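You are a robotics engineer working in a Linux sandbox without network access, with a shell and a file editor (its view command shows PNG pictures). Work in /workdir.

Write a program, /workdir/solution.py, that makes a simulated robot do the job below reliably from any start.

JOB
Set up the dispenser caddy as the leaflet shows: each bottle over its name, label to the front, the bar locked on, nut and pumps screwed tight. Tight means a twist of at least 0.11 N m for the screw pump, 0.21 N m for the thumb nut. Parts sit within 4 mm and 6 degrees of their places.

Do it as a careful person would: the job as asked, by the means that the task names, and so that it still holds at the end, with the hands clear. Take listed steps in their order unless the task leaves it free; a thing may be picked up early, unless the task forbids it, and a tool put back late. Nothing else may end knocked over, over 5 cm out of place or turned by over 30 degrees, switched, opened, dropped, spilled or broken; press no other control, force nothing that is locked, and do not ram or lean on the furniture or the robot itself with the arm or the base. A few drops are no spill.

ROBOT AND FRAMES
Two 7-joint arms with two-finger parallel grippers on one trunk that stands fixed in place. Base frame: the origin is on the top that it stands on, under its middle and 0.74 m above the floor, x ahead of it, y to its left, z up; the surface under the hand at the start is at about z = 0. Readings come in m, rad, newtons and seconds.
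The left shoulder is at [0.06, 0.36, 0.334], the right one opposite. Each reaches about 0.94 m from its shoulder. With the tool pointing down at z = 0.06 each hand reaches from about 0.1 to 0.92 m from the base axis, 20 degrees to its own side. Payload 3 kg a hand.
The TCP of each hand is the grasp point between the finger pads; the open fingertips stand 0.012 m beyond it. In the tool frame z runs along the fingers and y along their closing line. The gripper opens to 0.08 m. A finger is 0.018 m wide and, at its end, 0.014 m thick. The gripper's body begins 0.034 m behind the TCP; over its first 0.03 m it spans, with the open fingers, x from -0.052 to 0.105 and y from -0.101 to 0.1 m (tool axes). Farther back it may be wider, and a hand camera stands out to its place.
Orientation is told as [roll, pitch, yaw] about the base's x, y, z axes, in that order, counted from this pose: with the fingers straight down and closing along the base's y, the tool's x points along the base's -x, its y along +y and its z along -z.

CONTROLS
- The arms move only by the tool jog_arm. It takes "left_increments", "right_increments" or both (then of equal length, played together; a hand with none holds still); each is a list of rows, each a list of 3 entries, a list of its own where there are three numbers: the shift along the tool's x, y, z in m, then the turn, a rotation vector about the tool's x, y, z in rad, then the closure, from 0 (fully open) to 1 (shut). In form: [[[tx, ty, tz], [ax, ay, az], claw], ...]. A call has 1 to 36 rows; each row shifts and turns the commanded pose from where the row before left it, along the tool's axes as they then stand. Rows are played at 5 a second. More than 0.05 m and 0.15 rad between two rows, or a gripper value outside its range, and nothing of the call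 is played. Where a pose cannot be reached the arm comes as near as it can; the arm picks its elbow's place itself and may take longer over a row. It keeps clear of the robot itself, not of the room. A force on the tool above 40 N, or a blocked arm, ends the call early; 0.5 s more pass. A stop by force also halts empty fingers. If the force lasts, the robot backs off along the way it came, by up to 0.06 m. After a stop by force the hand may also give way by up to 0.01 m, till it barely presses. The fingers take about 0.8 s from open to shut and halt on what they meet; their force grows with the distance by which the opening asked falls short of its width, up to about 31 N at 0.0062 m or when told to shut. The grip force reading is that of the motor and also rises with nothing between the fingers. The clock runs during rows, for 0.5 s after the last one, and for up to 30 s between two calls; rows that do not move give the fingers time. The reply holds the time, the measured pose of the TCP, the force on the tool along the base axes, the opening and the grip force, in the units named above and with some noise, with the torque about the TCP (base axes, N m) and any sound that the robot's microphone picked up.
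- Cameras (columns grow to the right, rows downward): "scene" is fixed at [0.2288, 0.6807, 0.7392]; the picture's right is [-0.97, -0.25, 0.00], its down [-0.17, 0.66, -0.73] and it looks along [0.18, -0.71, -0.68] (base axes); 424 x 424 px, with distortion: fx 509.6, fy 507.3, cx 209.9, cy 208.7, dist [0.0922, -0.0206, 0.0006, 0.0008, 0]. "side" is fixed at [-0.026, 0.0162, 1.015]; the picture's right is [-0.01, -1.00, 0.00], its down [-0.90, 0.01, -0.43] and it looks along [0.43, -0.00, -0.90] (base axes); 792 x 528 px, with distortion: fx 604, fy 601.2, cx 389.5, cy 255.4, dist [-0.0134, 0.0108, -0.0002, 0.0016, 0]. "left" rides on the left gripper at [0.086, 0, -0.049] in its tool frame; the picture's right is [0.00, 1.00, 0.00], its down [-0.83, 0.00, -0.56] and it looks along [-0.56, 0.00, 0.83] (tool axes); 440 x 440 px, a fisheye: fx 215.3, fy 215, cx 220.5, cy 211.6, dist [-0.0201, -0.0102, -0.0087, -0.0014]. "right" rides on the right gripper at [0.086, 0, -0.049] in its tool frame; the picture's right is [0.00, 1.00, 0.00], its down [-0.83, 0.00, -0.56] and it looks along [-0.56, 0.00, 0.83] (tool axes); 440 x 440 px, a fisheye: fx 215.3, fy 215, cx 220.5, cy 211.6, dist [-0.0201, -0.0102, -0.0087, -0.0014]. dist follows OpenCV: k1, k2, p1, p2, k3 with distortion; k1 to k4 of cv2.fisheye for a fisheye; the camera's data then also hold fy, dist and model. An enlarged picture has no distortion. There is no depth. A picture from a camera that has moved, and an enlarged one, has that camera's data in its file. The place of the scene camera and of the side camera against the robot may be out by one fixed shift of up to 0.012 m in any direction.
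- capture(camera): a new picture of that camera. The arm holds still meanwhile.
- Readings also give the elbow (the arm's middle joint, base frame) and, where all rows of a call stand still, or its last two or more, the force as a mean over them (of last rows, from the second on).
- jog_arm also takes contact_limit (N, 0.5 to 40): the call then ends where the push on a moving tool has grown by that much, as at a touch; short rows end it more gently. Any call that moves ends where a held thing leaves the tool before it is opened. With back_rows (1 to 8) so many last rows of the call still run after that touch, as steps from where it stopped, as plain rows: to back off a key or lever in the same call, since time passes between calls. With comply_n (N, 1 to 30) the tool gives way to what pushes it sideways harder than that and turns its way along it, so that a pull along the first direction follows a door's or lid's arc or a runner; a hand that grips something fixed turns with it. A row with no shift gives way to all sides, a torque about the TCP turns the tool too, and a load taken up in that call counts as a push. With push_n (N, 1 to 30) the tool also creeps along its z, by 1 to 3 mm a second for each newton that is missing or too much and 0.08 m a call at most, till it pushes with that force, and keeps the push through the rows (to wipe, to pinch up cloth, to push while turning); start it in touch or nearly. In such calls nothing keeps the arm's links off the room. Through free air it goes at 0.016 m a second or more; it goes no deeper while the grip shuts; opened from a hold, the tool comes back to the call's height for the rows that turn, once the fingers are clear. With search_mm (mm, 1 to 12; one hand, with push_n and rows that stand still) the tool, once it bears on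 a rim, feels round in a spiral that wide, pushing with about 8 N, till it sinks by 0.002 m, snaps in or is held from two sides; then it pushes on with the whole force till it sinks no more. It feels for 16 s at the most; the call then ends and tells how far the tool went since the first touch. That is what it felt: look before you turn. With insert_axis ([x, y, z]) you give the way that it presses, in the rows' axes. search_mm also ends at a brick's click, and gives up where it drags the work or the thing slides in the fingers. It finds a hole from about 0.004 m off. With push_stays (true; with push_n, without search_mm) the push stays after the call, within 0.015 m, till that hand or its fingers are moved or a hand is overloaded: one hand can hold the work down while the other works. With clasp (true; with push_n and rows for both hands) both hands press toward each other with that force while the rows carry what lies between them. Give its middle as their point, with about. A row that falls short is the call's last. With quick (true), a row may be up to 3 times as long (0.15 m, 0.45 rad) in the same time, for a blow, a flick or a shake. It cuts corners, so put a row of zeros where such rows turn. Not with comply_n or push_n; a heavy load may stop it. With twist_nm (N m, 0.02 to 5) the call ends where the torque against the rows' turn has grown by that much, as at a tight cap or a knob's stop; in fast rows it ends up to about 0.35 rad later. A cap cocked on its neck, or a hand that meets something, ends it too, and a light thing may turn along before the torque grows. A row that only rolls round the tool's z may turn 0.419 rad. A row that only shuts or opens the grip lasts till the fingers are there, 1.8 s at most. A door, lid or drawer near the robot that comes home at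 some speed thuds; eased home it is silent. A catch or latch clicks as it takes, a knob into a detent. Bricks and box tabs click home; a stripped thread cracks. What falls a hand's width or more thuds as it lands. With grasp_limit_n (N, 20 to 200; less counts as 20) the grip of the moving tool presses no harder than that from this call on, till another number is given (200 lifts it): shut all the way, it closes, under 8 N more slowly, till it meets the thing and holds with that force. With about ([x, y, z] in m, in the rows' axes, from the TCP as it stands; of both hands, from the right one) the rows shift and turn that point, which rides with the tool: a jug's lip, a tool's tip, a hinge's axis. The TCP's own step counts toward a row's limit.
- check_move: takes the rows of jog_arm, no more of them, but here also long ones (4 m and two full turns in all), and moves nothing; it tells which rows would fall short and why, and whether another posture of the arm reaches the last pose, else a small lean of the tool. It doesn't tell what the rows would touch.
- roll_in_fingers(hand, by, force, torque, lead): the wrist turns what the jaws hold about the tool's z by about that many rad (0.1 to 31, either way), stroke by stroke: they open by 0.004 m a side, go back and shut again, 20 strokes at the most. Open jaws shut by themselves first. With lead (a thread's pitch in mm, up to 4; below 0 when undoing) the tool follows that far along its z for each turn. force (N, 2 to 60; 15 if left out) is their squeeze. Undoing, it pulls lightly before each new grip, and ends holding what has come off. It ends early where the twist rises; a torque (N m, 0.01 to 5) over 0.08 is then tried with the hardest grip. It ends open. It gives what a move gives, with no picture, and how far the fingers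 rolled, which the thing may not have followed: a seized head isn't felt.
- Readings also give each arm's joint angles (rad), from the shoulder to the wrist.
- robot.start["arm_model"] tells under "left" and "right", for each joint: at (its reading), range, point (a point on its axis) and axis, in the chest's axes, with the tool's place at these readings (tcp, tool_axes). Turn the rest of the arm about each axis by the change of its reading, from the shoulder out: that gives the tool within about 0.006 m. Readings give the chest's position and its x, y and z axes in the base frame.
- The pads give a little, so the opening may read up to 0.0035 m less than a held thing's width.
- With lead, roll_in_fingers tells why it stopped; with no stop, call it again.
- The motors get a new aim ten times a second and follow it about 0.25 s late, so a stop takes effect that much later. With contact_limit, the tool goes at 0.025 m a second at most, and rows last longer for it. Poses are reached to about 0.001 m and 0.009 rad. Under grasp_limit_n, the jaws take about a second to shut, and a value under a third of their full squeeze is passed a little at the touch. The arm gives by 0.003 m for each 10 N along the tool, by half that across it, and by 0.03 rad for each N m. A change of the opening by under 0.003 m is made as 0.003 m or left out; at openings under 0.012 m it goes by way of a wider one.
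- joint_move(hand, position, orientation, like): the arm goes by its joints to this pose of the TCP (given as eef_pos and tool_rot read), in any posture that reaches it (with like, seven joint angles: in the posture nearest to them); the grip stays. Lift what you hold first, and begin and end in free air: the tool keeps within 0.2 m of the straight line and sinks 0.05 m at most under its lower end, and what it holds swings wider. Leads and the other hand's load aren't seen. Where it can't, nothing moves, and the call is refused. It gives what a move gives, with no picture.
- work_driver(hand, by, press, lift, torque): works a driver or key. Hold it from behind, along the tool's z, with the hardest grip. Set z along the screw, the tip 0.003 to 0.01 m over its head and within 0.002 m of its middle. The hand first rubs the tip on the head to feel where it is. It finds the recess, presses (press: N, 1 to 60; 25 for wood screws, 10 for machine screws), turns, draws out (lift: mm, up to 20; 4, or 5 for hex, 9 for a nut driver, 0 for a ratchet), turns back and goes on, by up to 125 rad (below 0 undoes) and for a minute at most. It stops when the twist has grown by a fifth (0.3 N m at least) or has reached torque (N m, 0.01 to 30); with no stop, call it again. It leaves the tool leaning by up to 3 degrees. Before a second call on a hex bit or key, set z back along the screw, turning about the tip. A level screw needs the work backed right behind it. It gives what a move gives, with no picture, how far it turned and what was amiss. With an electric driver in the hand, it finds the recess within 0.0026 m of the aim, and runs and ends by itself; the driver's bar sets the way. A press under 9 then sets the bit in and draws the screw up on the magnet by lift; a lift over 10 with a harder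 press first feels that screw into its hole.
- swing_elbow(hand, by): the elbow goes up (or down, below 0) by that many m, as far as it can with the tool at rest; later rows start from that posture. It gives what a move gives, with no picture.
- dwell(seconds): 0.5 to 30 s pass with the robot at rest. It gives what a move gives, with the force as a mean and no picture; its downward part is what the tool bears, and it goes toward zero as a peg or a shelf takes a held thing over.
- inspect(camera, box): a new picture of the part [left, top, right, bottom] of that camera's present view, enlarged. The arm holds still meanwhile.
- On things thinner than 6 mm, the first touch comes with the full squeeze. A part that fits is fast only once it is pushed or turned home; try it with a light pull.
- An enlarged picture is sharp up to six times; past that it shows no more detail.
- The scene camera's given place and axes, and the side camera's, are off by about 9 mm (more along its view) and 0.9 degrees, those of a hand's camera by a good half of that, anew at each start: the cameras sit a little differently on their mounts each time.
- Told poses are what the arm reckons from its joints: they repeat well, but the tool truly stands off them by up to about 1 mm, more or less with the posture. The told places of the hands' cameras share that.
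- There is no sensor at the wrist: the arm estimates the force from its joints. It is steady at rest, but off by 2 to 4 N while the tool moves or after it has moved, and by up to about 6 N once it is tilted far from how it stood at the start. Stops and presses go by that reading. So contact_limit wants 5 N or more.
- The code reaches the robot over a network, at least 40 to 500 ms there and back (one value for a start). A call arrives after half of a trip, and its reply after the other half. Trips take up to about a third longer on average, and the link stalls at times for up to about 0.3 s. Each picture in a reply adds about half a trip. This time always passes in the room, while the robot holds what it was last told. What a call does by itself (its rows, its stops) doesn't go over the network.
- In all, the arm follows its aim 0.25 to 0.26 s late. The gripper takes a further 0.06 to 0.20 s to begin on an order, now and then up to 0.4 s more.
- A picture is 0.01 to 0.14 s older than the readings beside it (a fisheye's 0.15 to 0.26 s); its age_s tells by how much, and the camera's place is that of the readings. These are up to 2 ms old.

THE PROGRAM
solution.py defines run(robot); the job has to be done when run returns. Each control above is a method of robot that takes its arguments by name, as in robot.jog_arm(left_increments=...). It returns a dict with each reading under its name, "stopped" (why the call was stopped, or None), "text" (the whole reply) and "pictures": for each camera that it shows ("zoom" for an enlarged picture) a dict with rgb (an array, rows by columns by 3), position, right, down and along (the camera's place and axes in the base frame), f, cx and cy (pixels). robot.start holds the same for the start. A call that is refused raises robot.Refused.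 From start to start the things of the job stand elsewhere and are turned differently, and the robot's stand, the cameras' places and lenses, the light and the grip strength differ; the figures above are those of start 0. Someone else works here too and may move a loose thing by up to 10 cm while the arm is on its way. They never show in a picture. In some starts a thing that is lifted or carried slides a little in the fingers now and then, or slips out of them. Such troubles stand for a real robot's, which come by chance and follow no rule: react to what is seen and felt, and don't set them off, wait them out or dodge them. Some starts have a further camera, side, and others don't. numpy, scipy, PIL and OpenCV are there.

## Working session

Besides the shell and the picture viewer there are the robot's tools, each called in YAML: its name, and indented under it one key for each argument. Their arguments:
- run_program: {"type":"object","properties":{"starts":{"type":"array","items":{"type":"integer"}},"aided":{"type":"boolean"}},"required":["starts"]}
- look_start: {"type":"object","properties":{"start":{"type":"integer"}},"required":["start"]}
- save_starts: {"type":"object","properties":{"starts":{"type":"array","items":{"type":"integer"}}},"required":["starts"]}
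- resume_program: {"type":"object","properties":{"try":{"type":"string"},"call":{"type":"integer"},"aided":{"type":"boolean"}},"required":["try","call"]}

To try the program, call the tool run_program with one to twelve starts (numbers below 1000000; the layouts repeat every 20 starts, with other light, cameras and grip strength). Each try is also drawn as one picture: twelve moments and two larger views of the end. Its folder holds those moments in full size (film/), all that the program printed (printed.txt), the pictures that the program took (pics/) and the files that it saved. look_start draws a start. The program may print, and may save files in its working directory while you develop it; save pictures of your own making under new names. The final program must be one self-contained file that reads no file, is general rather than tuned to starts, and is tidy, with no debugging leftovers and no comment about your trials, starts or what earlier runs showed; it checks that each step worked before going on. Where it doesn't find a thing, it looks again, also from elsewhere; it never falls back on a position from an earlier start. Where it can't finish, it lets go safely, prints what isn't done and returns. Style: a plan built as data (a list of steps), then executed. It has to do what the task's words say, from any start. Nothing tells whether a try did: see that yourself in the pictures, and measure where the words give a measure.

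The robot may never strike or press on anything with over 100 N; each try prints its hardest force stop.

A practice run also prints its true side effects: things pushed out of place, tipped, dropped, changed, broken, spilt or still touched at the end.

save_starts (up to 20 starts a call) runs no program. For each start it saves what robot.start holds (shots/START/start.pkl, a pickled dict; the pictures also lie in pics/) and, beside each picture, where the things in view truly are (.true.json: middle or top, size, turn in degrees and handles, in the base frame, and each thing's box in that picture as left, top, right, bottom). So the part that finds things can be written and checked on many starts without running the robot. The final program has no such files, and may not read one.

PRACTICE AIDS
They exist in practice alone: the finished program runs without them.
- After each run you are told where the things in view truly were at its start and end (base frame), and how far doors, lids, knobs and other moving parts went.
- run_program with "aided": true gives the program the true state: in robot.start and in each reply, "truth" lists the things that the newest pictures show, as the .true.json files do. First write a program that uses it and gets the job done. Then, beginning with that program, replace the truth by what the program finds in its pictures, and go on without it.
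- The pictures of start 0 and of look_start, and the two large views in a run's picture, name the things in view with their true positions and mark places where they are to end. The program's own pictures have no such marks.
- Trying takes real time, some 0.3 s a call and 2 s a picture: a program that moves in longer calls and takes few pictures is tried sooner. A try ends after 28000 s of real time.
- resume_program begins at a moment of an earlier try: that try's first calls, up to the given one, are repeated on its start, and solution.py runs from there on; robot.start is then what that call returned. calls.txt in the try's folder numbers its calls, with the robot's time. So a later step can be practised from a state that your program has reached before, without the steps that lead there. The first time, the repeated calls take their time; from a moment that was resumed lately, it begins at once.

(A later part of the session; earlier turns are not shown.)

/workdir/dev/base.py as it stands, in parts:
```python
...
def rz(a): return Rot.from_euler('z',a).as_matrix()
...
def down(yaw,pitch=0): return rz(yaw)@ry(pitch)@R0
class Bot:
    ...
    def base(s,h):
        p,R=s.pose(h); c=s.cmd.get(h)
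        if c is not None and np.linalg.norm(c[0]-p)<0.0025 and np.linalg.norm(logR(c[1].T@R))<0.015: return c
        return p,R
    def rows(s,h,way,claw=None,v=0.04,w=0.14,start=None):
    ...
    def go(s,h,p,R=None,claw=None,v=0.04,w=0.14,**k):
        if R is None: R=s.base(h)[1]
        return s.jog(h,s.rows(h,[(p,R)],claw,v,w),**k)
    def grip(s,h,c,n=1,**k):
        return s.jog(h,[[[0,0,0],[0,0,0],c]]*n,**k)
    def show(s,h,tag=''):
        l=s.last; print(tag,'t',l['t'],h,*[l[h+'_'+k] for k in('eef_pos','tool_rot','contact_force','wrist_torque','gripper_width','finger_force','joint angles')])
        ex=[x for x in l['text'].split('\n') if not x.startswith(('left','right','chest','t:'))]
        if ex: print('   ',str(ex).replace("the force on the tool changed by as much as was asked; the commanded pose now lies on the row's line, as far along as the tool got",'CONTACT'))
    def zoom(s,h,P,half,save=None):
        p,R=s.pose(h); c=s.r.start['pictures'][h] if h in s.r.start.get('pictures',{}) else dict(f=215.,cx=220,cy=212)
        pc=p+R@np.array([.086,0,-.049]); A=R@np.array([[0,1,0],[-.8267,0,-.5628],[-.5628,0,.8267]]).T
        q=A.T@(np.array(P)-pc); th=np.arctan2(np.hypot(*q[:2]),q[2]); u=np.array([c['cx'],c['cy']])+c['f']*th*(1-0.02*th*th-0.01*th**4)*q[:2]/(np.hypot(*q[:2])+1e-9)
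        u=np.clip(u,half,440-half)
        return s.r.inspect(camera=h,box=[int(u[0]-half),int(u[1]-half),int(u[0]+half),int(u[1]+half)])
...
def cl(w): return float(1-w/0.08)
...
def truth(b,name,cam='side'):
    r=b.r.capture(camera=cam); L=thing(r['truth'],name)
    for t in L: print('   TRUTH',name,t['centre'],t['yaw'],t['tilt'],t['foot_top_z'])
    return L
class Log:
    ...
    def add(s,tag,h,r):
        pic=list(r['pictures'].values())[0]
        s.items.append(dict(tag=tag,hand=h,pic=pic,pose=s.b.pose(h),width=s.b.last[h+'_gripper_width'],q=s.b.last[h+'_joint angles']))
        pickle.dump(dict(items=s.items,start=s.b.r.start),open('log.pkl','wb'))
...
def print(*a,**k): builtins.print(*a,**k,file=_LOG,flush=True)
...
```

```bash
cd /workdir && cat dev/base.py && cat solution.py && cat src/a_geom.py && cat src/c_vision.py && cat dev/cls.py
```

```text
import numpy as np, pickle, json
from scipy.spatial.transform import Rotation as Rot
R0=np.diag([-1.,1,-1])
def rz(a): return Rot.from_euler('z',a).as_matrix()
def ry(a): return Rot.from_euler('y',a).as_matrix()
def rx(a): return Rot.from_euler('x',a).as_matrix()
def rv(v): return Rot.from_rotvec(v).as_matrix()
def logR(R): return Rot.from_matrix(R).as_rotvec()
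def down(yaw,pitch=0): return rz(yaw)@ry(pitch)@R0
class Bot:
    def __init__(s,robot):
        s.r=robot; s.cmd={}; s.last=robot.start; s.claw={h:1-robot.start[h+'_gripper_width']/0.08 for h in('left','right')}
        for h in s.claw:
            s.claw[h]=1.0 if robot.start[h+'_finger_force']>8 else float(np.clip(s.claw[h],0,1))
    def pose(s,h):
        return np.array(s.last[h+'_eef_pos']),Rot.from_euler('xyz',s.last[h+'_tool_rot']).as_matrix()@R0
    def base(s,h):
        p,R=s.pose(h); c=s.cmd.get(h)
        if c is not None and np.linalg.norm(c[0]-p)<0.0025 and np.linalg.norm(logR(c[1].T@R))<0.015: return c
        return p,R
    def rows(s,h,way,claw=None,v=0.04,w=0.14,start=None):
        p,R=start or s.base(h); rows=[]; c=s.claw[h] if claw is None else claw
        for p1,R1 in way:
            p1=np.array(p1,float); d=logR(R.T@R1)
            roll=np.linalg.norm(d[:2])<1e-6
            n=max(1,int(np.ceil(max(np.linalg.norm(p1-p)/v,np.linalg.norm(d)/w))))
            dp=(p1-p)/n
            for i in range(n):
                rows.append([list(map(float,R.T@dp)),list(map(float,d/n)),float(c)]); R=R@rv(d/n)
            p=p1
        return rows
    def jog(s,h,rows,**k):
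        for i in range(0,len(rows),36):
            p,R=s.base(h)
            for r in rows[i:i+36]: p=p+R@r[0]; R=R@rv(r[1])
            s.cmd[h]=(p,R)
            s.last=s.r.jog_arm(**{h+'_increments':rows[i:i+36]},**k)
            s.claw[h]=rows[i:i+36][-1][2]
            if s.last['stopped'] or 'push_n' in k: s.cmd[h]=None
            if s.last['stopped']: break
        return s.last
    def go(s,h,p,R=None,claw=None,v=0.04,w=0.14,**k):
        if R is None: R=s.base(h)[1]
        return s.jog(h,s.rows(h,[(p,R)],claw,v,w),**k)
    def grip(s,h,c,n=1,**k):
        return s.jog(h,[[[0,0,0],[0,0,0],c]]*n,**k)
    def show(s,h,tag=''):
        l=s.last; print(tag,'t',l['t'],h,*[l[h+'_'+k] for k in('eef_pos','tool_rot','contact_force','wrist_torque','gripper_width','finger_force','joint angles')])
        ex=[x for x in l['text'].split('\n') if not x.startswith(('left','right','chest','t:'))]
        if ex: print('   ',str(ex).replace("the force on the tool changed by as much as was asked; the commanded pose now lies on the row's line, as far along as the tool got",'CONTACT'))
    def zoom(s,h,P,half,save=None):
        p,R=s.pose(h); c=s.r.start['pictures'][h] if h in s.r.start.get('pictures',{}) else dict(f=215.,cx=220,cy=212)
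        pc=p+R@np.array([.086,0,-.049]); A=R@np.array([[0,1,0],[-.8267,0,-.5628],[-.5628,0,.8267]]).T
        q=A.T@(np.array(P)-pc); th=np.arctan2(np.hypot(*q[:2]),q[2]); u=np.array([c['cx'],c['cy']])+c['f']*th*(1-0.02*th*th-0.01*th**4)*q[:2]/(np.hypot(*q[:2])+1e-9)
        u=np.clip(u,half,440-half)
        return s.r.inspect(camera=h,box=[int(u[0]-half),int(u[1]-half),int(u[0]+half),int(u[1]+half)])
def thing(tr,name): return [t for t in tr if t['name']==name]
START=lambda n:pickle.load(open(f'/workdir/shots/{n}/start.pkl','rb'))
def proj(c,P):
    q=np.array([c['right'],c['down'],c['along']])@(np.array(P)-c['position'])
    return np.array([c['cx']+c['f']*q[0]/q[2],c['cy']+c['f']*q[1]/q[2]])
NSTART=[14]
def zoomfix(robot,cam,P,half):
    u=proj(START(NSTART[0])['pictures'][cam],P)
    return robot.inspect(camera=cam,box=[int(u[0]-half*1.5),int(u[1]-half),int(u[0]+half*1.5),int(u[1]+half)])

def wrap(a): return (a+np.pi)%(2*np.pi)-np.pi
def T(t): return np.array(t['centre']),np.radians(t['yaw'])
def cl(w): return float(1-w/0.08)
Z=np.array([0,0,1.])
def truth(b,name,cam='side'):
    r=b.r.capture(camera=cam); L=thing(r['truth'],name)
    for t in L: print('   TRUTH',name,t['centre'],t['yaw'],t['tilt'],t['foot_top_z'])
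    return L
class Log:
    def __init__(s,b): s.b=b; s.items=[]
    def add(s,tag,h,r):
        pic=list(r['pictures'].values())[0]
        s.items.append(dict(tag=tag,hand=h,pic=pic,pose=s.b.pose(h),width=s.b.last[h+'_gripper_width'],q=s.b.last[h+'_joint angles']))
        pickle.dump(dict(items=s.items,start=s.b.r.start),open('log.pkl','wb'))
def both(b,L,Rr,**k):
    a=b.rows('left',[L]); c=b.rows('right',[Rr]); n=max(len(a),len(c))
    a+=[[[0,0,0],[0,0,0],a[-1][2]]]*(n-len(a)); c+=[[[0,0,0],[0,0,0],c[-1][2]]]*(n-len(c))
    b.last=b.r.jog_arm(left_increments=a,right_increments=c,**k); b.cmd['left']=(np.array(L[0]),L[1]); b.cmd['right']=(np.array(Rr[0]),Rr[1])
    if b.last['stopped']: print('STOP',b.last['stopped'])
import builtins
_LOG=open('log.txt','a') if 'runs' in __import__('os').getcwd() else None
def print(*a,**k): builtins.print(*a,**k,file=_LOG,flush=True)
def _show(s,h,tag=''):
    l=s.last; print(tag,l['t'],*[l[h+'_'+k] for k in('eef_pos','tool_rot','contact_force','wrist_torque','gripper_width','finger_force')],'q7',l[h+'_joint angles'][6])
    ex=[x for x in l['text'].split('\n') if not x.startswith(('left','right','chest','t:','head pan'))]
    if ex: print('   ',str(ex).replace("the force on the tool changed by as much as was asked; the commanded pose now lies on the row's line, as far along as the tool got",'CONTACT'))
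Bot.show=_show
import sys,os; sys.path.insert(0,'/workdir/dev')
from base import *
def run(robot):
    b=Bot(robot); lg=Log(b)
    c,cy=np.array([0.385,0.04,0]),np.radians(-87); ex=rz(cy)[:,0]
    h='left'
    def look(tag,P,half):
        b.last=robot.dwell(seconds=0.5); lg.add(tag,h,b.zoom(h,P,half))
    q=c+ex*0.009
    look('heldbar',q*[1,1,0]+[0,0,0.12]+ex*0.04,150)
    b.go(h,[q[0],q[1],0.095],down(cy+np.pi),v=0.003,contact_limit=6); b.show(h,'down')
    b.grip(h,cl(0.046)); b.go(h,[q[0],q[1],0.26]); b.go(h,[0.40,0.40,0.3],down(0))
    for n in('locking bar','shampoo bottle','conditioner bottle','body wash bottle'): truth(b,n)
    zoomfix(robot,'side',c*[1,1,0]+[0,0,0.06],60)
    h='right'; p=np.array([0.261,-0.146,0]); q=c+ex*0.112
    b.go(h,p+Z*0.2,down(0),claw=cl(0.06)); b.go(h,p+Z*0.07); look('nut',p,50)
    b.go(h,p+Z*0.0165,v=0.01); b.grip(h,1); b.show(h,'grip'); b.go(h,p+Z*0.17); b.go(h,q+Z*0.17); b.go(h,q+Z*0.145); look('heldnut',q+Z*0.125,70)
    b.go(h,q+Z*0.11,v=0.002,contact_limit=5); b.show(h,'down'); truth(b,'thumb nut','right'); look('onstud',q+Z*0.125,70)
    for k in range(3):
        b.last=robot.roll_in_fingers(hand=h,by=6.28,force=15,torque=0.25,lead=1.25); b.cmd[h]=None; b.show(h,'roll'); truth(b,'thumb nut','right')
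    look('after',q+Z*0.125,70)
"""Set up the dispenser caddy: bottles, locking bar, thumb nut and pumps.

The hand cameras find the parts by colour and then place them by their edges.
The job is a list of steps (see PLAN); every step is checked before the next.
Lengths are in metres, angles in radians, poses are 4 x 4 matrices.
"""
import itertools
from dataclasses import dataclass

import cv2
import numpy as np
from scipy.spatial.transform import Rotation

# ---------------------------------------------------------------- geometry

X, Y, Z = np.eye(3)
TURN = 2 * np.pi
TOOL_DOWN = np.diag([-1.0, 1.0, -1.0])


def rotation(vector):
    return Rotation.from_rotvec(np.array(vector, float)).as_matrix()


def rotation_vector(matrix):
    return Rotation.from_matrix(matrix).as_rotvec()


def frame(position=(0, 0, 0), axes=None):
    pose = np.eye(4)
    pose[:3, 3] = position
    if axes is not None:
        pose[:3, :3] = axes
    return pose


def standing(position, yaw):
    return frame(position, rotation(yaw * Z))


def inverse(pose):
    return frame(-pose[:3, :3].T @ pose[:3, 3], pose[:3, :3].T)


def apply(pose, points):
    return np.asarray(points, float) @ pose[:3, :3].T + pose[:3, 3]


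def shifted(pose, offset):
    return frame(pose[:3, 3] + offset, pose[:3, :3])


def turned(pose, vector, about=None):
    """The pose turned by a rotation vector (base axes) about a point, by default its origin."""
    about = pose[:3, 3] if about is None else about
    turn = rotation(vector)
    return frame(about + turn @ (pose[:3, 3] - about), turn @ pose[:3, :3])


def separation(a, b):
    """Distance and angle between two poses."""
    return (np.linalg.norm(a[:3, 3] - b[:3, 3]),
            np.linalg.norm(rotation_vector(a[:3, :3].T @ b[:3, :3])))


def wrap(angle, period=TURN):
    return (angle + period / 2) % period - period / 2


def yaw_of(pose):
    return np.arctan2(pose[1, 0], pose[0, 0])


def tilt_of(pose):
    return np.arccos(np.clip(pose[2, 2], -1, 1))


def unit(vector):
    return vector / (np.linalg.norm(vector, axis=-1, keepdims=True) + 1e-12)


# ------------------------------------------------------------------ shapes

EDGE_STEP = 0.003


def line_samples(a, b):
    """Points along a straight edge and its direction at each."""
    a, b = np.array(a, float), np.array(b, float)
    count = max(2, int(np.linalg.norm(b - a) / EDGE_STEP + 0.37))
    along = (np.arange(count)[:, None] + 1) / (count + 1)
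    return a + along * (b - a), np.tile(unit(b - a), (count, 1))


def outline_samples(x0, x1, y0, y1, z):
    corners = [(x0, y0, z), (x1, y0, z), (x1, y1, z), (x0, y1, z)]
    return [line_samples(corners[i - 1], corners[i]) for i in range(4)]


def circle_samples(centre, radius):
    count = max(12, int(TURN * radius / EDGE_STEP * 1.3))
    angle = np.arange(count) * TURN / count
    out = np.c_[np.cos(angle), np.sin(angle), 0 * angle]
    return centre + radius * out, np.cross(Z, out)


class Box:
    """A cuboid between two corners, optionally in a frame of its own."""

    def __init__(self, low, high, colour=None, pose=None, edged=True):
        low, high = np.array(low, float), np.array(high, float)
        self.half = (high - low) / 2
        self.pose = (np.eye(4) if pose is None else pose) @ frame((low + high) / 2)
        self.colour, self.edged = colour, edged
        self.hull = apply(self.pose, np.array(list(itertools.product((-1, 1), repeat=3))) * self.half)

    def distance(self, points):
        over = np.abs(apply(inverse(self.pose), points)) - self.half
        return np.linalg.norm(np.maximum(over, 0), axis=-1) + np.minimum(over.max(-1), 0)

    def span(self, start, step, margin):
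        """Where the rays start + t * step (own frame) enter and leave the solid."""
        step = np.where(np.abs(step) < 1e-9, 1e-9, step)
        a, b = (-self.half - margin - start) / step, (self.half + margin - start) / step
        return np.minimum(a, b).max(1), np.maximum(a, b).min(1)

    def own_edges(self, eye):
        x, y, z = self.half
        uprights = [line_samples((i * x, j * y, -z), (i * x, j * y, z)) for i in (-1, 1) for j in (-1, 1)]
        return outline_samples(-x, x, -y, y, z) + outline_samples(-x, x, -y, y, -z) + uprights

    def skin(self, step):
        grid = np.stack(np.meshgrid(*[np.linspace(-h, h, int(2 * h / step) + 2) for h in self.half]), -1)
        grid = grid.reshape(-1, 3)
        return apply(self.pose, grid[np.isclose(np.abs(grid), self.half).any(1)])


class Rod:
    """A cylinder between two points; its far end may be chamfered."""

    def __init__(self, a, b, radius, colour=None, edged=True, chamfer=0.0):
        a, b = np.array(a, float), np.array(b, float)
        axis = unit(b - a)
        across = unit(np.cross(Y if abs(axis[1]) < 0.9 else X, axis))
        self.pose = frame((a + b) / 2, np.c_[across, np.cross(axis, across), axis])
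        self.radius, self.half = radius, np.linalg.norm(b - a) / 2
        self.colour, self.edged, self.chamfer = colour, edged, chamfer
        self.hull = apply(self.pose, np.vstack([circle_samples(z * Z, radius)[0] for z in (-self.half, self.half)]))

    def distance(self, points):
        local = apply(inverse(self.pose), points)
        over = np.stack([np.hypot(local[..., 0], local[..., 1]) - self.radius, np.abs(local[..., 2]) - self.half], -1)
        return np.linalg.norm(np.maximum(over, 0), axis=-1) + np.minimum(over.max(-1), 0)

    def span(self, start, step, margin):
        a = step[:, 0] ** 2 + step[:, 1] ** 2 + 1e-15
        b = step[:, :2] @ start[:2]
        square = b * b - a * (start[:2] @ start[:2] - (self.radius + margin) ** 2)
        root = np.sqrt(np.maximum(square, 0))
        rise = np.where(np.abs(step[:, 2]) < 1e-9, 1e-9, step[:, 2])
        low, high = (-self.half - margin - start[2]) / rise, (self.half + margin - start[2]) / rise
        enter = np.maximum((-b - root) / a, np.minimum(low, high))
        return enter, np.where(square > 0, np.minimum((-b + root) / a, np.maximum(low, high)), -np.inf)

    def own_edges(self, eye):
        bearing = np.arctan2(eye[1], eye[0])
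        spread = np.arccos(min(1, self.radius / (np.hypot(eye[0], eye[1]) + 1e-9)))
        edges = [circle_samples(-self.half * Z, self.radius), circle_samples(self.half * Z, self.radius - self.chamfer)]
        for angle in (bearing - spread, bearing + spread):
            foot = self.radius * np.array([np.cos(angle), np.sin(angle), 0])
            edges.append(line_samples(foot - self.half * Z, foot + (self.half - self.chamfer) * Z))
        return edges

    def skin(self, step):
        ring = circle_samples(0 * Z, self.radius)[0][::2]
        levels = np.linspace(-self.half, self.half, int(2 * self.half / step) + 2)
        return apply(self.pose, np.vstack([ring + z * Z for z in levels] + [[-self.half * Z, self.half * Z]]))


class Shape:
    """Solids, and marks: further edges such as the rims of holes."""

    def __init__(self, solids, marks=(), step=0.005):
        self.solids, self.marks = solids, list(marks)
        self.hull = np.vstack([solid.hull for solid in solids])
        self.skin = np.vstack([solid.skin(step) for solid in solids])
        self.middle = (self.hull.min(0) + self.hull.max(0)) / 2
        self.radius = np.linalg.norm(self.hull - self.middle, axis=1).max()

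    def distance(self, points):
        return np.min([solid.distance(points) for solid in self.solids], 0)

    def hides(self, eye, points, margin):
        hidden = np.zeros(len(points), bool)
        for solid in self.solids:
            start = apply(inverse(solid.pose), eye)
            enter, leave = solid.span(start, (points - eye) @ solid.pose[:3, :3], margin)
            hidden |= (enter < leave) & (enter < 1) & (leave > 0)
        return hidden

    def edges(self, eye):
        """Points and directions of the edges, hidden ones included, for an eye in the shape's frame."""
        edges = list(self.marks)
        for solid in self.solids:
            if solid.edged:
                edges += [(apply(solid.pose, points), along @ solid.pose[:3, :3].T)
                          for points, along in solid.own_edges(apply(inverse(solid.pose), eye))]
        return np.vstack([edge[0] for edge in edges]), np.vstack([edge[1] for edge in edges])


@dataclass(eq=False)
class Thing:
    name: str
    shape: Shape
    pose: np.ndarray

    @property
    def middle(self):
        return apply(self.pose, self.shape.middle)


# ------------------------------------------------------------ pictures, edges


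class Mount:
    """How a camera truly sits against its told pose."""

    def __init__(self):
        self.error = np.eye(4)


class View:
    """A picture with its camera; `screens` are the parts of the robot that may stand in its way."""

    def __init__(self, picture, mount, screens=()):
        self.rgb = np.asarray(picture['rgb'])
        axes = np.c_[picture['right'], picture['down'], picture['along']]
        self.told = frame(picture['position'], Rotation.from_matrix(axes).as_matrix())
        self.focal = np.array([picture['f'], picture.get('fy', picture['f'])], float)
        self.centre = np.array([picture['cx'], picture['cy']], float)
        self.model, self.dist = picture.get('model'), picture.get('dist')
        self.mount, self.screens, self.slack = mount, list(screens), np.eye(4)
        self.smooth = cv2.GaussianBlur(np.log(self.rgb.astype(np.float32) + 30), (0, 0), 0.7)

    @property
    def pose(self):
        return self.told @ self.mount.error @ self.slack

    @property
    def eye(self):
        return self.pose[:3, 3]

    def pixels(self, local):
        """Pixels of points in the camera's frame."""
        off = np.hypot(local[..., 0], local[..., 1]) + 1e-12
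        if self.model == 'fisheye':
            angle = np.minimum(np.arctan2(off, local[..., 2]), 1.3)
            bent = angle * (1 + sum(k * angle ** (2 * i + 2) for i, k in enumerate(self.dist)))
        else:
            bent = off / np.maximum(local[..., 2], 1e-4)
            if self.model == 'radial':
                square = np.minimum(bent, 1.2) ** 2
                bent = bent * (1 + self.dist[0] * square + self.dist[1] * square ** 2)
        return self.centre + self.focal * local[..., :2] * (bent / off)[..., None]

    def project(self, points):
        return self.pixels(apply(inverse(self.pose), points))

    def shows(self, pixels, border=3):
        size = np.array(self.rgb.shape[1::-1])
        inside = ((pixels >= border) & (pixels <= size - 1 - border)).all(-1)
        if self.model == 'fisheye':
            inside &= np.linalg.norm(pixels - self.centre, axis=-1) < size[0] / 2 - border - 2
        return inside

    def hidden(self, points, things, margin=0.002):
        hidden = np.zeros(len(points), bool)
        for thing in itertools.chain(things, self.screens):
            back = inverse(thing.pose)
            hidden |= thing.shape.hides(apply(back, self.eye), apply(back, points), margin)
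        return hidden

    def sample(self, pixels, image=None):
        pixels = pixels.astype(np.float32)
        image = self.smooth if image is None else image
        return cv2.remap(image, pixels[..., 0], pixels[..., 1], cv2.INTER_LINEAR, borderMode=cv2.BORDER_REPLICATE)


def visible_edges(view, thing, others):
    """Base-frame points of a thing's edges that the view shows, their pixels, and normals in the picture."""
    eye = apply(inverse(thing.pose), view.eye)
    points, along = thing.shape.edges(eye)
    index = np.flatnonzero(~thing.shape.hides(eye, points, -0.0002))
    points, along = apply(thing.pose, points[index]), along[index] @ thing.pose[:3, :3].T
    pixels = view.project(points)
    keep = view.shows(pixels) & (np.abs(np.sum(unit(points - view.eye) * along, 1)) < 0.96)
    keep &= ~view.hidden(points, [other for other in others if other is not thing], 0.0005)
    tangent = unit(view.project(points[keep] + 1e-4 * along[keep]) - pixels[keep])
    return points[keep], pixels[keep], tangent[:, ::-1] * [-1, 1], index[keep]


def edge_strength(view, pixels, normals, reach):
    """Contrast across the edge direction, at every half pixel within reach."""
    offsets = np.arange(-reach - 1, reach + 1.25, 0.5)
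    line = pixels[:, None] + offsets[None, :, None] * normals[:, None]
    tangents = (normals[:, ::-1] * [1, -1])[:, None]
    profile = np.mean([view.sample(line + k * tangents) for k in (-2, -1, 0, 1, 2)], 0)
    return offsets[1:-1], np.linalg.norm(profile[:, 2:] - profile[:, :-2], axis=2)


def nearest_edges(view, pixels, normals, reach):
    """For each pixel: the offset along its normal to the likeliest edge, and a weight for it."""
    offsets, strength = edge_strength(view, pixels, normals, reach)
    before, here, after = strength[:, :-2], strength[:, 1:-1], strength[:, 2:]
    offsets = offsets[1:-1]
    merit = np.where((here >= before) & (here > after), here / (here + 0.1), 0) * np.exp(-0.7 * (offsets / reach) ** 2)
    best = (np.arange(len(pixels)), merit.argmax(1))
    bend = np.maximum(2 * here[best] - before[best] - after[best], 1e-6)
    offset = offsets[best[1]] + 0.25 * np.clip((after[best] - before[best]) / bend, -1, 1)
    return offset, np.where(merit[best] > 0, np.clip((here[best] - 0.015) / 0.06, 0, 1), 0)
from dims import *
PALETTE = {
    'table': [(0.01, -0.02, -0.8), (0, 0, -0.2), (-0.01, 0.015, 0.25)],
    'dark': [(-0.03, 0.10, -1.9), (-0.045, 0.13, -0.6)],
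    'white': [(-0.04, 0.07, -0.3), (-0.06, 0.10, 0.1), (-0.09, 0.16, 0.45)],
    'green': [(-0.2, -0.1, -0.9), (-0.5, -0.1, -1.2), (-0.3, 0.04, -0.55), (-0.19, 0.15, 0.0)],
    'brown': [(0.42, -0.45, -1.2), (0.27, -0.15, -0.75), (0.18, 0.02, -0.5), (0.04, 0.14, -0.05)],
    'wood': [(0.11, -0.08, -0.1), (0.17, -0.22, -0.55), (0.16, -0.27, -1.1)],
    'brass': [(0.16, -0.62, -0.9), (0.08, -0.42, -0.3), (0.03, -0.33, 0.35), (-0.1, -0.15, 0.6), (-0.12, 0.15, 0.85)],
}
def feats(rgb):
    l=np.log(cv2.GaussianBlur(rgb.astype(np.float32),(0,0),.7)+6)
    return np.stack([l[...,0]-l[...,1],l[...,2]-l[...,1],l.mean(2)],-1)
def classify(F):
    s=np.array([1/.035,1/.045,1/.2],np.float32); F=F*s; D=[]
    for k,pl in PALETTE.items():
        pl=np.array(pl,np.float32)*s; d=[]
        for a,b in zip(pl,pl[1:]):
            t=np.clip((F-a)@(b-a)/((b-a)@(b-a)),0,1); d.append(np.linalg.norm(F-a-t[...,None]*(b-a),axis=-1))
        D.append(np.min(d,0))
    D=np.array(D); P=np.exp(-2*(D-D.min(0))); return P/P.sum(0)
cols=np.array([(120,160,190),(0,0,0),(255,255,255),(0,170,0),(0,0,220),(200,0,200),(0,230,255)],float)
if __name__=='__main__':
  rows=[]
  for s in (0,17,7):
    L=pickle.load(open(glob.glob(f'/workdir/runs/00[68]_start{s}/log.pkl')[0],'rb')); r=[]
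    for i in L['items'][1:3]:
        v=View(i['pic'],Mount()); F=feats(v.rgb)
        g=np.stack(np.meshgrid(np.arange(.15,.5,.01),np.arange(-.25,.25,.01)+i['pose'][0][1],[0]),-1).reshape(1,-1,3)
        t0=np.median(v.sample(v.project(g),F)[0],0)
        xs,ys=np.arange(.75,-.05,-.002),np.arange(.44,-.44,-.002)+i['pose'][0][1]*1.15
        G=np.stack([*np.meshgrid(xs,ys,indexing='ij'),np.zeros((len(xs),len(ys)))],-1); u=v.project(G)
        P=classify(v.sample(u,F)-t0)
        r+=[v.sample(u,v.rgb)[...,::-1],np.einsum('khw,kc->hwc',P,cols).astype(np.uint8)]
    rows.append(np.hstack(r))
  cv2.imwrite('/workdir/v/a.png',np.vstack(rows))
```

```bash
cd /workdir && cat runs/010_start14/log.txt; tail -40 runs/010_start14/calls.txt | cut -c1-220; ls runs/010_start14 runs/010_start14/pics | head -60; cat dev/dims.py
```

```text
down 86.3 [0.3856, 0.0309, 0.1019] [0.0, 0.005, 1.625] [-1.2, 1.3, 1.7] [0.15, -0.03, -0.19] 0.0377 20.3 q7 1.717
    ["stopped in row 12 (left hand): CONTACT"]
   TRUTH locking bar [0.385, 0.037, 0.101] -87.0 0 [0.098, 0.104]
   TRUTH shampoo bottle [0.379, 0.136, 0.064] -87.0 0 [0.008, 0.12]
   TRUTH conditioner bottle [0.384, 0.066, 0.064] -87.0 0 [0.008, 0.12]
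   TRUTH body wash bottle [0.388, -0.005, 0.064] -87.0 0 [0.008, 0.12]
grip 100.2 [0.2614, -0.1461, 0.0665] [0.002, -0.003, 0.0] [-1.0, 0.5, 0.2] [-0.08, -0.06, -0.02] 0.0 15.1 q7 1.019
down 108.0 [0.3908, -0.0721, 0.1306] [0.0, 0.002, 0.0] [-0.1, 0.1, -0.8] [-0.13, 0.03, 0.02] 0.0 16.3 q7 0.852
    ["stopped in row 9 (right hand): CONTACT"]
   TRUTH thumb nut [0.261, -0.146, 0.011] -90.0 0 [0.0, 0.021]
roll 111.3 [0.3908, -0.0722, 0.1305] [0.0, 0.002, 0.0] [-0.1, 0.1, -0.6] [-0.13, 0.03, 0.03] 0.0 15.0 q7 0.852
    ['fingers rolled: 0.0', 'strokes: 0', 'stopped: the jaws are shut, and hold nothing']
   TRUTH thumb nut [0.261, -0.146, 0.011] -90.0 0 [0.0, 0.021]
roll 113.4 [0.3908, -0.0722, 0.1305] [0.0, 0.002, 0.0] [-0.1, 0.0, -0.6] [-0.11, 0.01, 0.03] 0.0 16.0 q7 0.852
    ['fingers rolled: 0.0', 'strokes: 0', 'stopped: the jaws are shut, and hold nothing']
   TRUTH thumb nut [0.261, -0.146, 0.011] -90.0 0 [0.0, 0.021]
roll 115.5 [0.3908, -0.0722, 0.1305] [0.0, 0.002, 0.0] [-0.1, 0.1, -0.6] [-0.14, 0.01, 0.02] 0.0 16.0 q7 0.852
    ['fingers rolled: 0.0', 'strokes: 0', 'stopped: the jaws are shut, and hold nothing']
   TRUTH thumb nut [0.261, -0.146, 0.011] -90.0 0 [0.0, 0.021]
55 76.5 s jog_arm
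56 77.6 s jog_arm
57 79.0 s jog_arm
58 80.3 s jog_arm
59 81.3 s jog_arm
60 82.3 s dwell
61 83.3 s dwell
62 83.4 s inspect
63 86.3 s jog_arm
64 87.3 s jog_arm
65 88.6 s jog_arm
66 91.6 s jog_arm
67 91.6 s capture
68 91.7 s capture
69 91.8 s capture
70 92.1 s capture
71 92.2 s inspect
72 94.9 s jog_arm
73 97.0 s jog_arm
74 98.0 s dwell
75 98.0 s inspect
76 98.8 s jog_arm
77 100.2 s jog_arm
78 102.4 s jog_arm
79 103.7 s jog_arm
80 104.5 s jog_arm
81 105.5 s dwell
82 105.6 s inspect
83 108.0 s jog_arm
84 108.1 s capture
85 109.2 s dwell
86 109.2 s inspect
87 111.3 s roll_in_fingers
88 111.3 s capture
89 113.4 s roll_in_fingers
90 113.5 s capture
91 115.5 s roll_in_fingers
92 115.6 s capture
93 116.6 s dwell
94 116.7 s inspect
runs/010_start14:
calls.txt
film
film.png
log.pkl
log.txt
pics
printed.txt
solution.py

runs/010_start14/pics:
077_zoom.json
077_zoom.png
083_side.json
083_side.png
084_side.json
084_side.png
085_side.json
085_side.png
086_side.json
086_side.png
087_zoom.json
087_zoom.png
092_zoom.json
092_zoom.png
101_zoom.json
101_zoom.png
103_right.json
103_right.png
105_zoom.json
105_zoom.png
108_right.json
108_right.png
110_right.json
110_right.png
112_right.json
112_right.png
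114_zoom.json
114_zoom.png
import sys,glob,pickle,numpy as np
exec(open('/workdir/src/a_geom.py').read()); exec(open('/workdir/src/c_vision.py').read())
np.set_printoptions(precision=2,suppress=True,linewidth=200)
def pads(tool,w):
    s=[Box((-.011,k*w/2 if k>0 else -w/2-.016,-.008),(.011,w/2+.016 if k>0 else -w/2,.014)) for k in(-1,1)]
    s+=[Box((-.013,k*w/2 if k>0 else -w/2-.03,-.036),(.013,w/2+.03 if k>0 else -w/2,-.006)) for k in(-1,1)]
    s+=[Box((-.022,-.11,-.1),(.022,.11,-.033))]
    return Thing('hand',Shape(s,step=.05),tool)
def caddy(d):
    m=[]
    for k in range(3):
        x=d['x0']+k*d['pitch']; m+=outline_samples(x-d['px']/2,x+d['px']/2,-d['py']/2,d['py']/2,d['h'])
    return Shape([Box((-d['L']/2,-d['W']/2,0),(d['L']/2,d['W']/2,d['h'])),Rod((d['xp'],0,d['h']),(d['xp'],0,d['hp']),d['rp']),Rod((d['xp'],0,d['hp']),(d['xp'],0,.118),d['rs'],chamfer=.001)],m,step=.05)
def bar(d):
    m=[circle_samples(np.array([d['b0']+k*d['bp'],0,.006]),d['br']) for k in range(3)]+[circle_samples(np.array([d['b3'],0,.006]),d['bs'])]
    return Shape([Box((-d['bL']/2,-d['bW']/2,0),(d['bL']/2,d['bW']/2,.006))],m,step=.05)
def twist(v): return frame(v[:3],rotation(v[3:]))
def draw(view,things,name,sc=2):
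    im=cv2.resize(view.rgb[:,:,::-1],None,fx=sc,fy=sc,interpolation=cv2.INTER_CUBIC)
    for t in things:
        for u in visible_edges(view,t,things)[1]: cv2.circle(im,tuple(np.round(((u+.5)*sc-.5)*8).astype(int)),6,(0,0,255),-1,cv2.LINE_AA,3)
    return im
def fit(views,things,makers,D,free,reaches,mounts,sig_body,jit=(.0004,.001),pix=0.0):
    for reach in reaches:
        nb=len(things); nm=len(mounts); N=6*(nb+nm+len(views))+len(free); H=np.zeros((N,N)); g=np.zeros(N); res=[]
        for ti,t in enumerate(things): t.shape=makers[ti](D)
        alt={k:[makers[ti]({**D,k:D[k]+1e-7}) for ti in range(nb)] for k in free}
        for vi,v in enumerate(views):
            for ti,t in enumerate(things):
                P,u,n,idx=visible_edges(v,t,things)
                if len(P)<5: continue
                off,w=nearest_edges(v,u,n,reach); w=w/(1+(off/(reach*.35))**2)**2; res+=list(np.abs(off[w>.1]))
                Pc=apply(inverse(v.pose),P); gc=np.stack([np.sum((v.pixels(Pc+1e-6*e)-u)*n,1)/1e-6 for e in np.eye(3)],1); gw=gc@v.pose[:3,:3].T
                J=np.zeros((len(P),N)); J[:,6*ti:6*ti+6]=np.c_[gw,np.cross(P-t.pose[:3,3],gw)]
                Jc=-np.c_[gc,np.cross(Pc,gc)]
                if v.mount in mounts: mi=nb+mounts.index(v.mount); J[:,6*mi:6*mi+6]=Jc
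                k=nb+nm+vi; J[:,6*k:6*k+6]=Jc
                eye=apply(inverse(t.pose),v.eye); P0=t.shape.edges(eye)[0][idx]
                for j,kk in enumerate(free):
                    J[:,N-len(free)+j]=np.sum(((alt[kk][ti].edges(eye)[0][idx]-P0)/1e-7)@t.pose[:3,:3].T*gw,1)
                H+=J.T@(J*w[:,None]); g+=J.T@(w*off)
        lg=lambda T:np.r_[T[:3,3],rotation_vector(T[:3,:3])]
        sig=np.r_[np.concatenate([sig_body]*nb),np.tile([.005]*3+[.01]*3,nm),np.tile([jit[0]]*3+[jit[1]]*3,len(views)),[.002]*len(free)]
        cur=np.r_[np.zeros(6*nb),np.ravel([lg(m.error) for m in mounts]),np.ravel([lg(v.slack) for v in views]),np.zeros(len(free))]
        x=np.linalg.solve(H+np.diag(1/sig**2),g-cur/sig**2)
        for ti,t in enumerate(things): t.pose=shifted(turned(t.pose,x[6*ti+3:6*ti+6]),x[6*ti:6*ti+3])
        for mi,m in enumerate(mounts): m.error=m.error@twist(x[6*(nb+mi):6*(nb+mi)+6])
        for vi,v in enumerate(views): v.slack=v.slack@twist(x[6*(nb+nm+vi):6*(nb+nm+vi)+6])
        for j,k in enumerate(free): D[k]+=x[N-len(free)+j]
    for ti,t in enumerate(things): t.shape=makers[ti](D)
    return np.median(res)
def tr(L,name,z=0):
    t=[t for t in L if t['name']==name][0]; return standing([*t['centre'][:2],z],np.radians(t['yaw']))
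lg=lambda T:np.r_[T[:3,3]*1e3,rotation_vector(T[:3,:3])*1e3]
D0=dict(L=.26,W=.068,h=.024,x0=-.095,pitch=.07,px=.05,py=.05,xp=.115,hp=.098,rp=.008,rs=.004,bL=.246,bW=.038,b0=-.099,bp=.07,b3=.109,br=.013,bs=.005)
if __name__=='__main__':
  out=[]
  for f in sorted(glob.glob('/workdir/runs/00[68]_*/log.pkl')):
    L=pickle.load(open(f,'rb')); truth=L['start']['truth']; M={h:Mount() for h in('left','right')}
    views=[View(i['pic'],M[i['hand']],[pads(frame(*i['pose']),i['width'])]) for i in L['items'] if i['tag']=='caddy']
    D=dict(D0); things=[Thing('c',caddy(D),tr(truth,'dispenser caddy')),Thing('b',bar(D),tr(truth,'locking bar',.012))]
    p0=[t.pose.copy() for t in things]
    sb=np.array([.01,.01,1e-7,1e-7,1e-7,.05])
    fit(views,things,[caddy,bar],D,[],[16,16,12,10,8,6,5],list(M.values()),sb)
    r=fit(views,things,[caddy,bar],D,list(D),[6,5,4,3,3,2,2,2],list(M.values()),sb)
    print(f.split('/')[-2],round(r,2),lg(M['left'].error),lg(M['right'].error),lg(inverse(p0[0])@things[0].pose)[[0,1,5]])
    out.append(list(D.values()))
    if 'start0' in f: cv2.imwrite('/workdir/v/a.png',np.hstack([draw(v,things,'') for v in views[1:3]]))
  out=np.array(out)*1e3
  print(*[f'{k}={m:.2f}+-{s:.2f}' for k,m,s in zip(D,np.median(out,0),out.std(0))])
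```

```bash
cd /workdir && cat > solution.py <<'EOF'
import sys,os; sys.path.insert(0,'/workdir/dev')
from base import *
def run(robot):
    b=Bot(robot); lg=Log(b)
    c,cy=np.array([0.385,0.04,0]),np.radians(-87); ex=rz(cy)[:,0]
    h='right'; p=np.array([0.261,-0.146,0]); q=c+ex*0.112
    def look(tag,P,half):
        b.last=robot.dwell(seconds=0.5); lg.add(tag,h,b.zoom(h,P,half))
    b.show(h,'start')
    b.go(h,p+Z*0.2,down(0),claw=cl(0.06)); b.show(h,'a'); b.go(h,p+Z*0.07); b.show(h,'b'); look('nut',p,50); b.show(h,'c')
    b.go(h,p+Z*0.0165,v=0.01); b.show(h,'d'); 
    b.go(h,p+Z*0.0165,v=0.01); b.show(h,'d'); 
    b.grip(h,1); b.show(h,'grip'); b.go(h,p+Z*0.17); b.go(h,q+Z*0.17); b.go(h,q+Z*0.145); look('heldnut',q+Z*0.125,70)
    b.go(h,q+Z*0.11,v=0.002,contact_limit=5); b.show(h,'down'); truth(b,'thumb nut','right'); look('onstud',q+Z*0.125,70)
    for k in range(3):
        b.last=robot.roll_in_fingers(hand=h,by=6.28,force=15,torque=0.25,lead=1.25); b.cmd[h]=None; b.show(h,'roll'); truth(b,'thumb nut','right')
    look('after',q+Z*0.125,70)
EOF
```

```text
(no output)
```

resume_program:
  try: "010_start14"
  call: 71
  aided: true

```text
start 14: the program ran to its end; ended at 119 s after 24 calls; force stops 0; side effects: pd caddy is still touched; picture: runs/011_start14/film.png
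truly, at the start (base frame, m): dispenser caddy middle [0.385, 0.04, 0.059], turned -87.0 degrees; shampoo bottle middle [0.404, 0.334, 0.056], turned 159.0 degrees; conditioner bottle middle [0.312, 0.241, 0.056], turned -94.0 degrees; body wash bottle middle [0.461, 0.234, 0.056], turned 137.0 degrees; locking bar middle [0.246, 0.017, 0.015], turned -105.0 degrees; screw pump middle [0.389, -0.214, 0.076], turned -86.0 degrees; screw pump middle [0.403, -0.277, 0.076], turned -78.0 degrees; screw pump middle [0.443, -0.376, 0.013], turned 108.0 degrees; thumb nut middle [0.261, -0.146, 0.011], turned -90.0 degrees; leaflet middle [0.627, 0.096, 0.133], turned -85.0 degrees; pump stand middle [0.412, -0.276, 0.047], turned -78.0 degrees
truly, at the end (base frame, m): dispenser caddy middle [0.385, 0.04, 0.059], turned -87.0 degrees; shampoo bottle middle [0.379, 0.136, 0.064], turned -87.0 degrees; conditioner bottle middle [0.384, 0.066, 0.064], turned -87.0 degrees; body wash bottle middle [0.388, -0.005, 0.064], turned -87.0 degrees; locking bar middle [0.385, 0.037, 0.101], turned -87.0 degrees; screw pump middle [0.389, -0.214, 0.076], turned -86.0 degrees; screw pump middle [0.403, -0.277, 0.076], turned -78.0 degrees; screw pump middle [0.443, -0.376, 0.013], turned 108.0 degrees; thumb nut middle [0.264, -0.088, 0.011], turned 74.0 degrees; bar rest middle [0.245, 0.011, 0.006], turned -105.0 degrees; pump stand middle [0.412, -0.276, 0.047], turned -78.0 degrees; leaflet middle [0.627, 0.096, 0.133], turned -85.0 degrees
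```

```bash
cd /workdir && cat runs/011_start14/log.txt; cat runs/011_start14/calls.txt | tail -30; ls runs/011_start14/pics
```

```text
start 92.2 [0.45, -0.3999, 0.3794] [0.0, 0.002, 0.002] [-0.2, 0.4, -0.6] [-0.2, -0.1, 0.01] 0.08 0.1 q7 -0.073
    ['4.34 times; it has an f, cx and cy of its own']
a 94.9 [0.2609, -0.1465, 0.1997] [-0.002, 0.0, 0.0] [0.1, 0.1, 0.2] [0.0, -0.11, -0.01] 0.0601 0.1 q7 0.536
b 97.2 [0.2612, -0.1459, 0.0692] [-0.003, 0.004, 0.0] [-0.2, -0.5, -1.1] [-0.03, -0.02, 0.05] 0.0601 0.0 q7 0.862
c 98.2 [0.2612, -0.1459, 0.0695] [-0.003, 0.004, 0.002] [-0.5, 0.8, 0.1] [-0.23, -0.01, 0.03] 0.0601 0.2 q7 0.845
d 99.0 [0.2613, -0.1456, 0.0664] [-0.005, 0.004, 0.002] [-0.3, 0.8, -0.7] [-0.13, 0.05, 0.15] 0.0601 0.2 q7 0.991
d 100.6 [0.2612, -0.1455, 0.0166] [0.002, 0.002, 0.002] [0.4, -0.3, -0.5] [-0.02, 0.12, 0.09] 0.0601 0.1 q7 1.887
grip 102.2 [0.2613, -0.1465, 0.0164] [0.002, 0.002, 0.002] [0.5, 0.1, 0.0] [-0.19, 0.05, 0.07] 0.0298 19.8 q7 1.887
down 110.2 [0.3905, -0.0713, 0.1303] [0.002, 0.003, 0.002] [0.5, 1.0, 0.5] [-0.25, 0.11, 0.06] 0.0 15.9 q7 0.803
    ["stopped in row 10 (right hand): CONTACT"]
   TRUTH thumb nut [0.264, -0.088, 0.011] 74.0 180 [0.0, 0.021]
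roll 113.5 [0.3906, -0.0714, 0.1303] [0.002, 0.003, 0.002] [0.5, 0.8, 0.8] [-0.23, 0.11, 0.06] 0.0 15.5 q7 0.803
    ['fingers rolled: 0.0', 'strokes: 0', 'stopped: the jaws are shut, and hold nothing']
   TRUTH thumb nut [0.264, -0.088, 0.011] 74.0 180 [0.0, 0.021]
roll 115.6 [0.3906, -0.0714, 0.1303] [0.002, 0.003, 0.002] [0.5, 0.9, 0.6] [-0.24, 0.12, 0.07] 0.0 16.0 q7 0.803
    ['fingers rolled: 0.0', 'strokes: 0', 'stopped: the jaws are shut, and hold nothing']
   TRUTH thumb nut [0.264, -0.088, 0.011] 74.0 180 [0.0, 0.021]
roll 117.7 [0.3906, -0.0714, 0.1303] [0.002, 0.003, 0.002] [0.6, 1.0, 0.6] [-0.25, 0.12, 0.07] 0.0 15.5 q7 0.803
    ['fingers rolled: 0.0', 'strokes: 0', 'stopped: the jaws are shut, and hold nothing']
   TRUTH thumb nut [0.264, -0.088, 0.011] 74.0 180 [0.0, 0.021]
66 91.6 s jog_arm
67 91.6 s capture
68 91.7 s capture
69 91.8 s capture
70 92.1 s capture
71 92.2 s inspect
72 94.9 s jog_arm
73 97.2 s jog_arm
74 98.2 s dwell
75 98.2 s inspect
76 99.0 s jog_arm
77 100.6 s jog_arm
78 102.2 s jog_arm
79 104.3 s jog_arm
80 105.9 s jog_arm
81 106.6 s jog_arm
82 107.7 s dwell
83 107.7 s inspect
84 110.2 s jog_arm
85 110.3 s capture
86 111.3 s dwell
87 111.4 s inspect
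88 113.5 s roll_in_fingers
89 113.5 s capture
90 115.6 s roll_in_fingers
91 115.6 s capture
92 117.7 s roll_in_fingers
93 117.8 s capture
94 118.8 s dwell
95 118.9 s inspect
089_zoom.json
089_zoom.png
094_zoom.json
094_zoom.png
103_zoom.json
103_zoom.png
106_right.json
106_right.png
108_zoom.json
108_zoom.png
110_right.json
110_right.png
112_right.json
112_right.png
115_right.json
115_right.png
117_zoom.json
117_zoom.png
```

View /workdir/runs/011_start14/film.png

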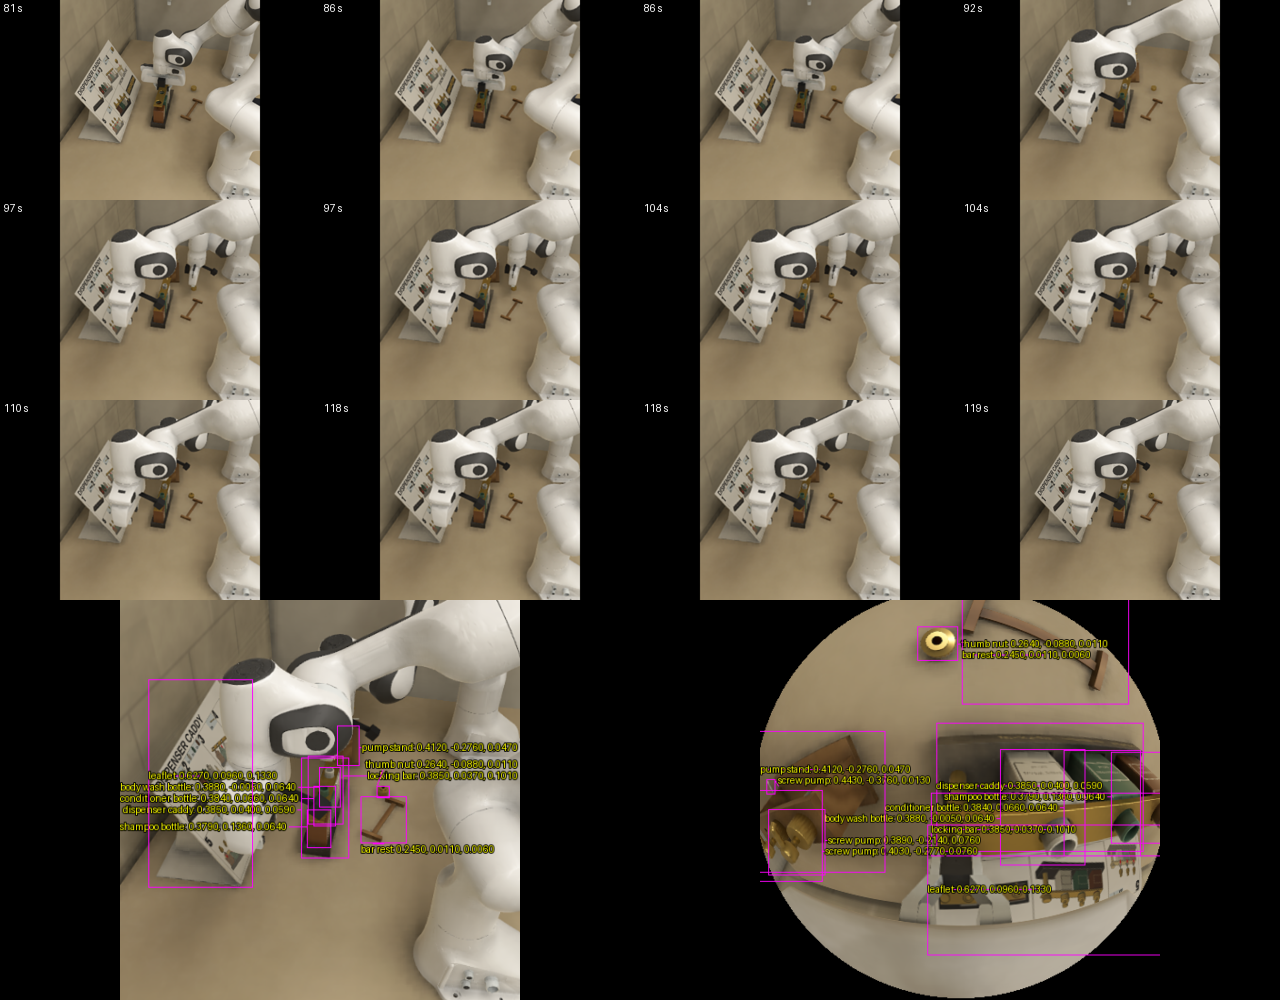

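```bash
cd /workdir && sed -i "s/if not x.startswith(('left','right','chest','t:','head pan'))/if not x.startswith(('left_','right_','chest','t:','head pan'))/" dev/base.py && python3 - <<'EOF'
s=open('/workdir/dev/base.py').read()
s=s.replace("""            s.claw[h]=rows[i:i+36][-1][2]
""","""            s.claw[h]=rows[i:i+36][-1][2]
            if VERB[0]: s.show(h,'   jog')
""").replace("R0=np.diag","VERB=[0]\nR0=np.diag")
open('/workdir/dev/base.py','w').write(s)
EOF
cat > solution.py <<'EOF'
import sys,os; sys.path.insert(0,'/workdir/dev')
from base import *
VERB[0]=1
def run(robot):
    b=Bot(robot); lg=Log(b)
    c,cy=np.array([0.385,0.04,0]),np.radians(-87); ex=rz(cy)[:,0]
    h='right'; p=np.array([0.261,-0.146,0]); q=c+ex*0.112
    def look(tag,P,half):
        b.last=robot.dwell(seconds=0.5); lg.add(tag,h,b.zoom(h,P,half))
    b.go(h,p+Z*0.2,down(0),claw=cl(0.06)); b.go(h,p+Z*0.07); look('nut',p,50)
    b.go(h,p+Z*0.0165,v=0.01); print(b.last['text'], b.last['stopped'], list(b.last))
    b.go(h,p+Z*0.0145,v=0.01)
    b.grip(h,1); b.go(h,p+Z*0.17,v=0.02); b.go(h,q+Z*0.17,v=0.02); b.go(h,q+Z*0.145,v=0.02); look('heldnut',q+Z*0.125,70)
    if b.last[h+'_gripper_width']<0.01: return
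    b.go(h,q+Z*0.11,v=0.002,contact_limit=5); truth(b,'thumb nut','right'); look('onstud',q+Z*0.125,70)
    for k in range(3):
        b.last=robot.roll_in_fingers(hand=h,by=6.28,force=15,torque=0.25,lead=1.25); b.cmd[h]=None; b.show(h,'roll'); truth(b,'thumb nut','right')
    look('after',q+Z*0.125,70)
EOF
```

```text
(no output)
```

resume_program:
  try: "010_start14"
  call: 71
  aided: true

```text
start 14: the program ran to its end; ended at 198 s after 24 calls; force stops 0; side effects: none; picture: runs/012_start14/film.png
truly, at the start (base frame, m): dispenser caddy middle [0.385, 0.04, 0.059], turned -87.0 degrees; shampoo bottle middle [0.404, 0.334, 0.056], turned 159.0 degrees; conditioner bottle middle [0.312, 0.241, 0.056], turned -94.0 degrees; body wash bottle middle [0.461, 0.234, 0.056], turned 137.0 degrees; locking bar middle [0.246, 0.017, 0.015], turned -105.0 degrees; screw pump middle [0.389, -0.214, 0.076], turned -86.0 degrees; screw pump middle [0.403, -0.277, 0.076], turned -78.0 degrees; screw pump middle [0.443, -0.376, 0.013], turned 108.0 degrees; thumb nut middle [0.261, -0.146, 0.011], turned -90.0 degrees; leaflet middle [0.627, 0.096, 0.133], turned -85.0 degrees; pump stand middle [0.412, -0.276, 0.047], turned -78.0 degrees
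truly, at the end (base frame, m): dispenser caddy middle [0.385, 0.04, 0.059], turned -87.0 degrees; shampoo bottle middle [0.379, 0.136, 0.064], turned -87.0 degrees; conditioner bottle middle [0.384, 0.066, 0.064], turned -87.0 degrees; body wash bottle middle [0.387, -0.005, 0.064], turned -87.0 degrees; locking bar middle [0.385, 0.037, 0.101], turned -87.0 degrees; screw pump middle [0.389, -0.214, 0.076], turned -86.0 degrees; screw pump middle [0.403, -0.277, 0.076], turned -78.0 degrees; screw pump middle [0.443, -0.376, 0.013], turned 108.0 degrees; thumb nut middle [0.391, -0.072, 0.119], turned -90.0 degrees; bar rest middle [0.245, 0.011, 0.006], turned -105.0 degrees; pump stand middle [0.412, -0.276, 0.047], turned -78.0 degrees; leaflet middle [0.627, 0.096, 0.133], turned -85.0 degrees
```

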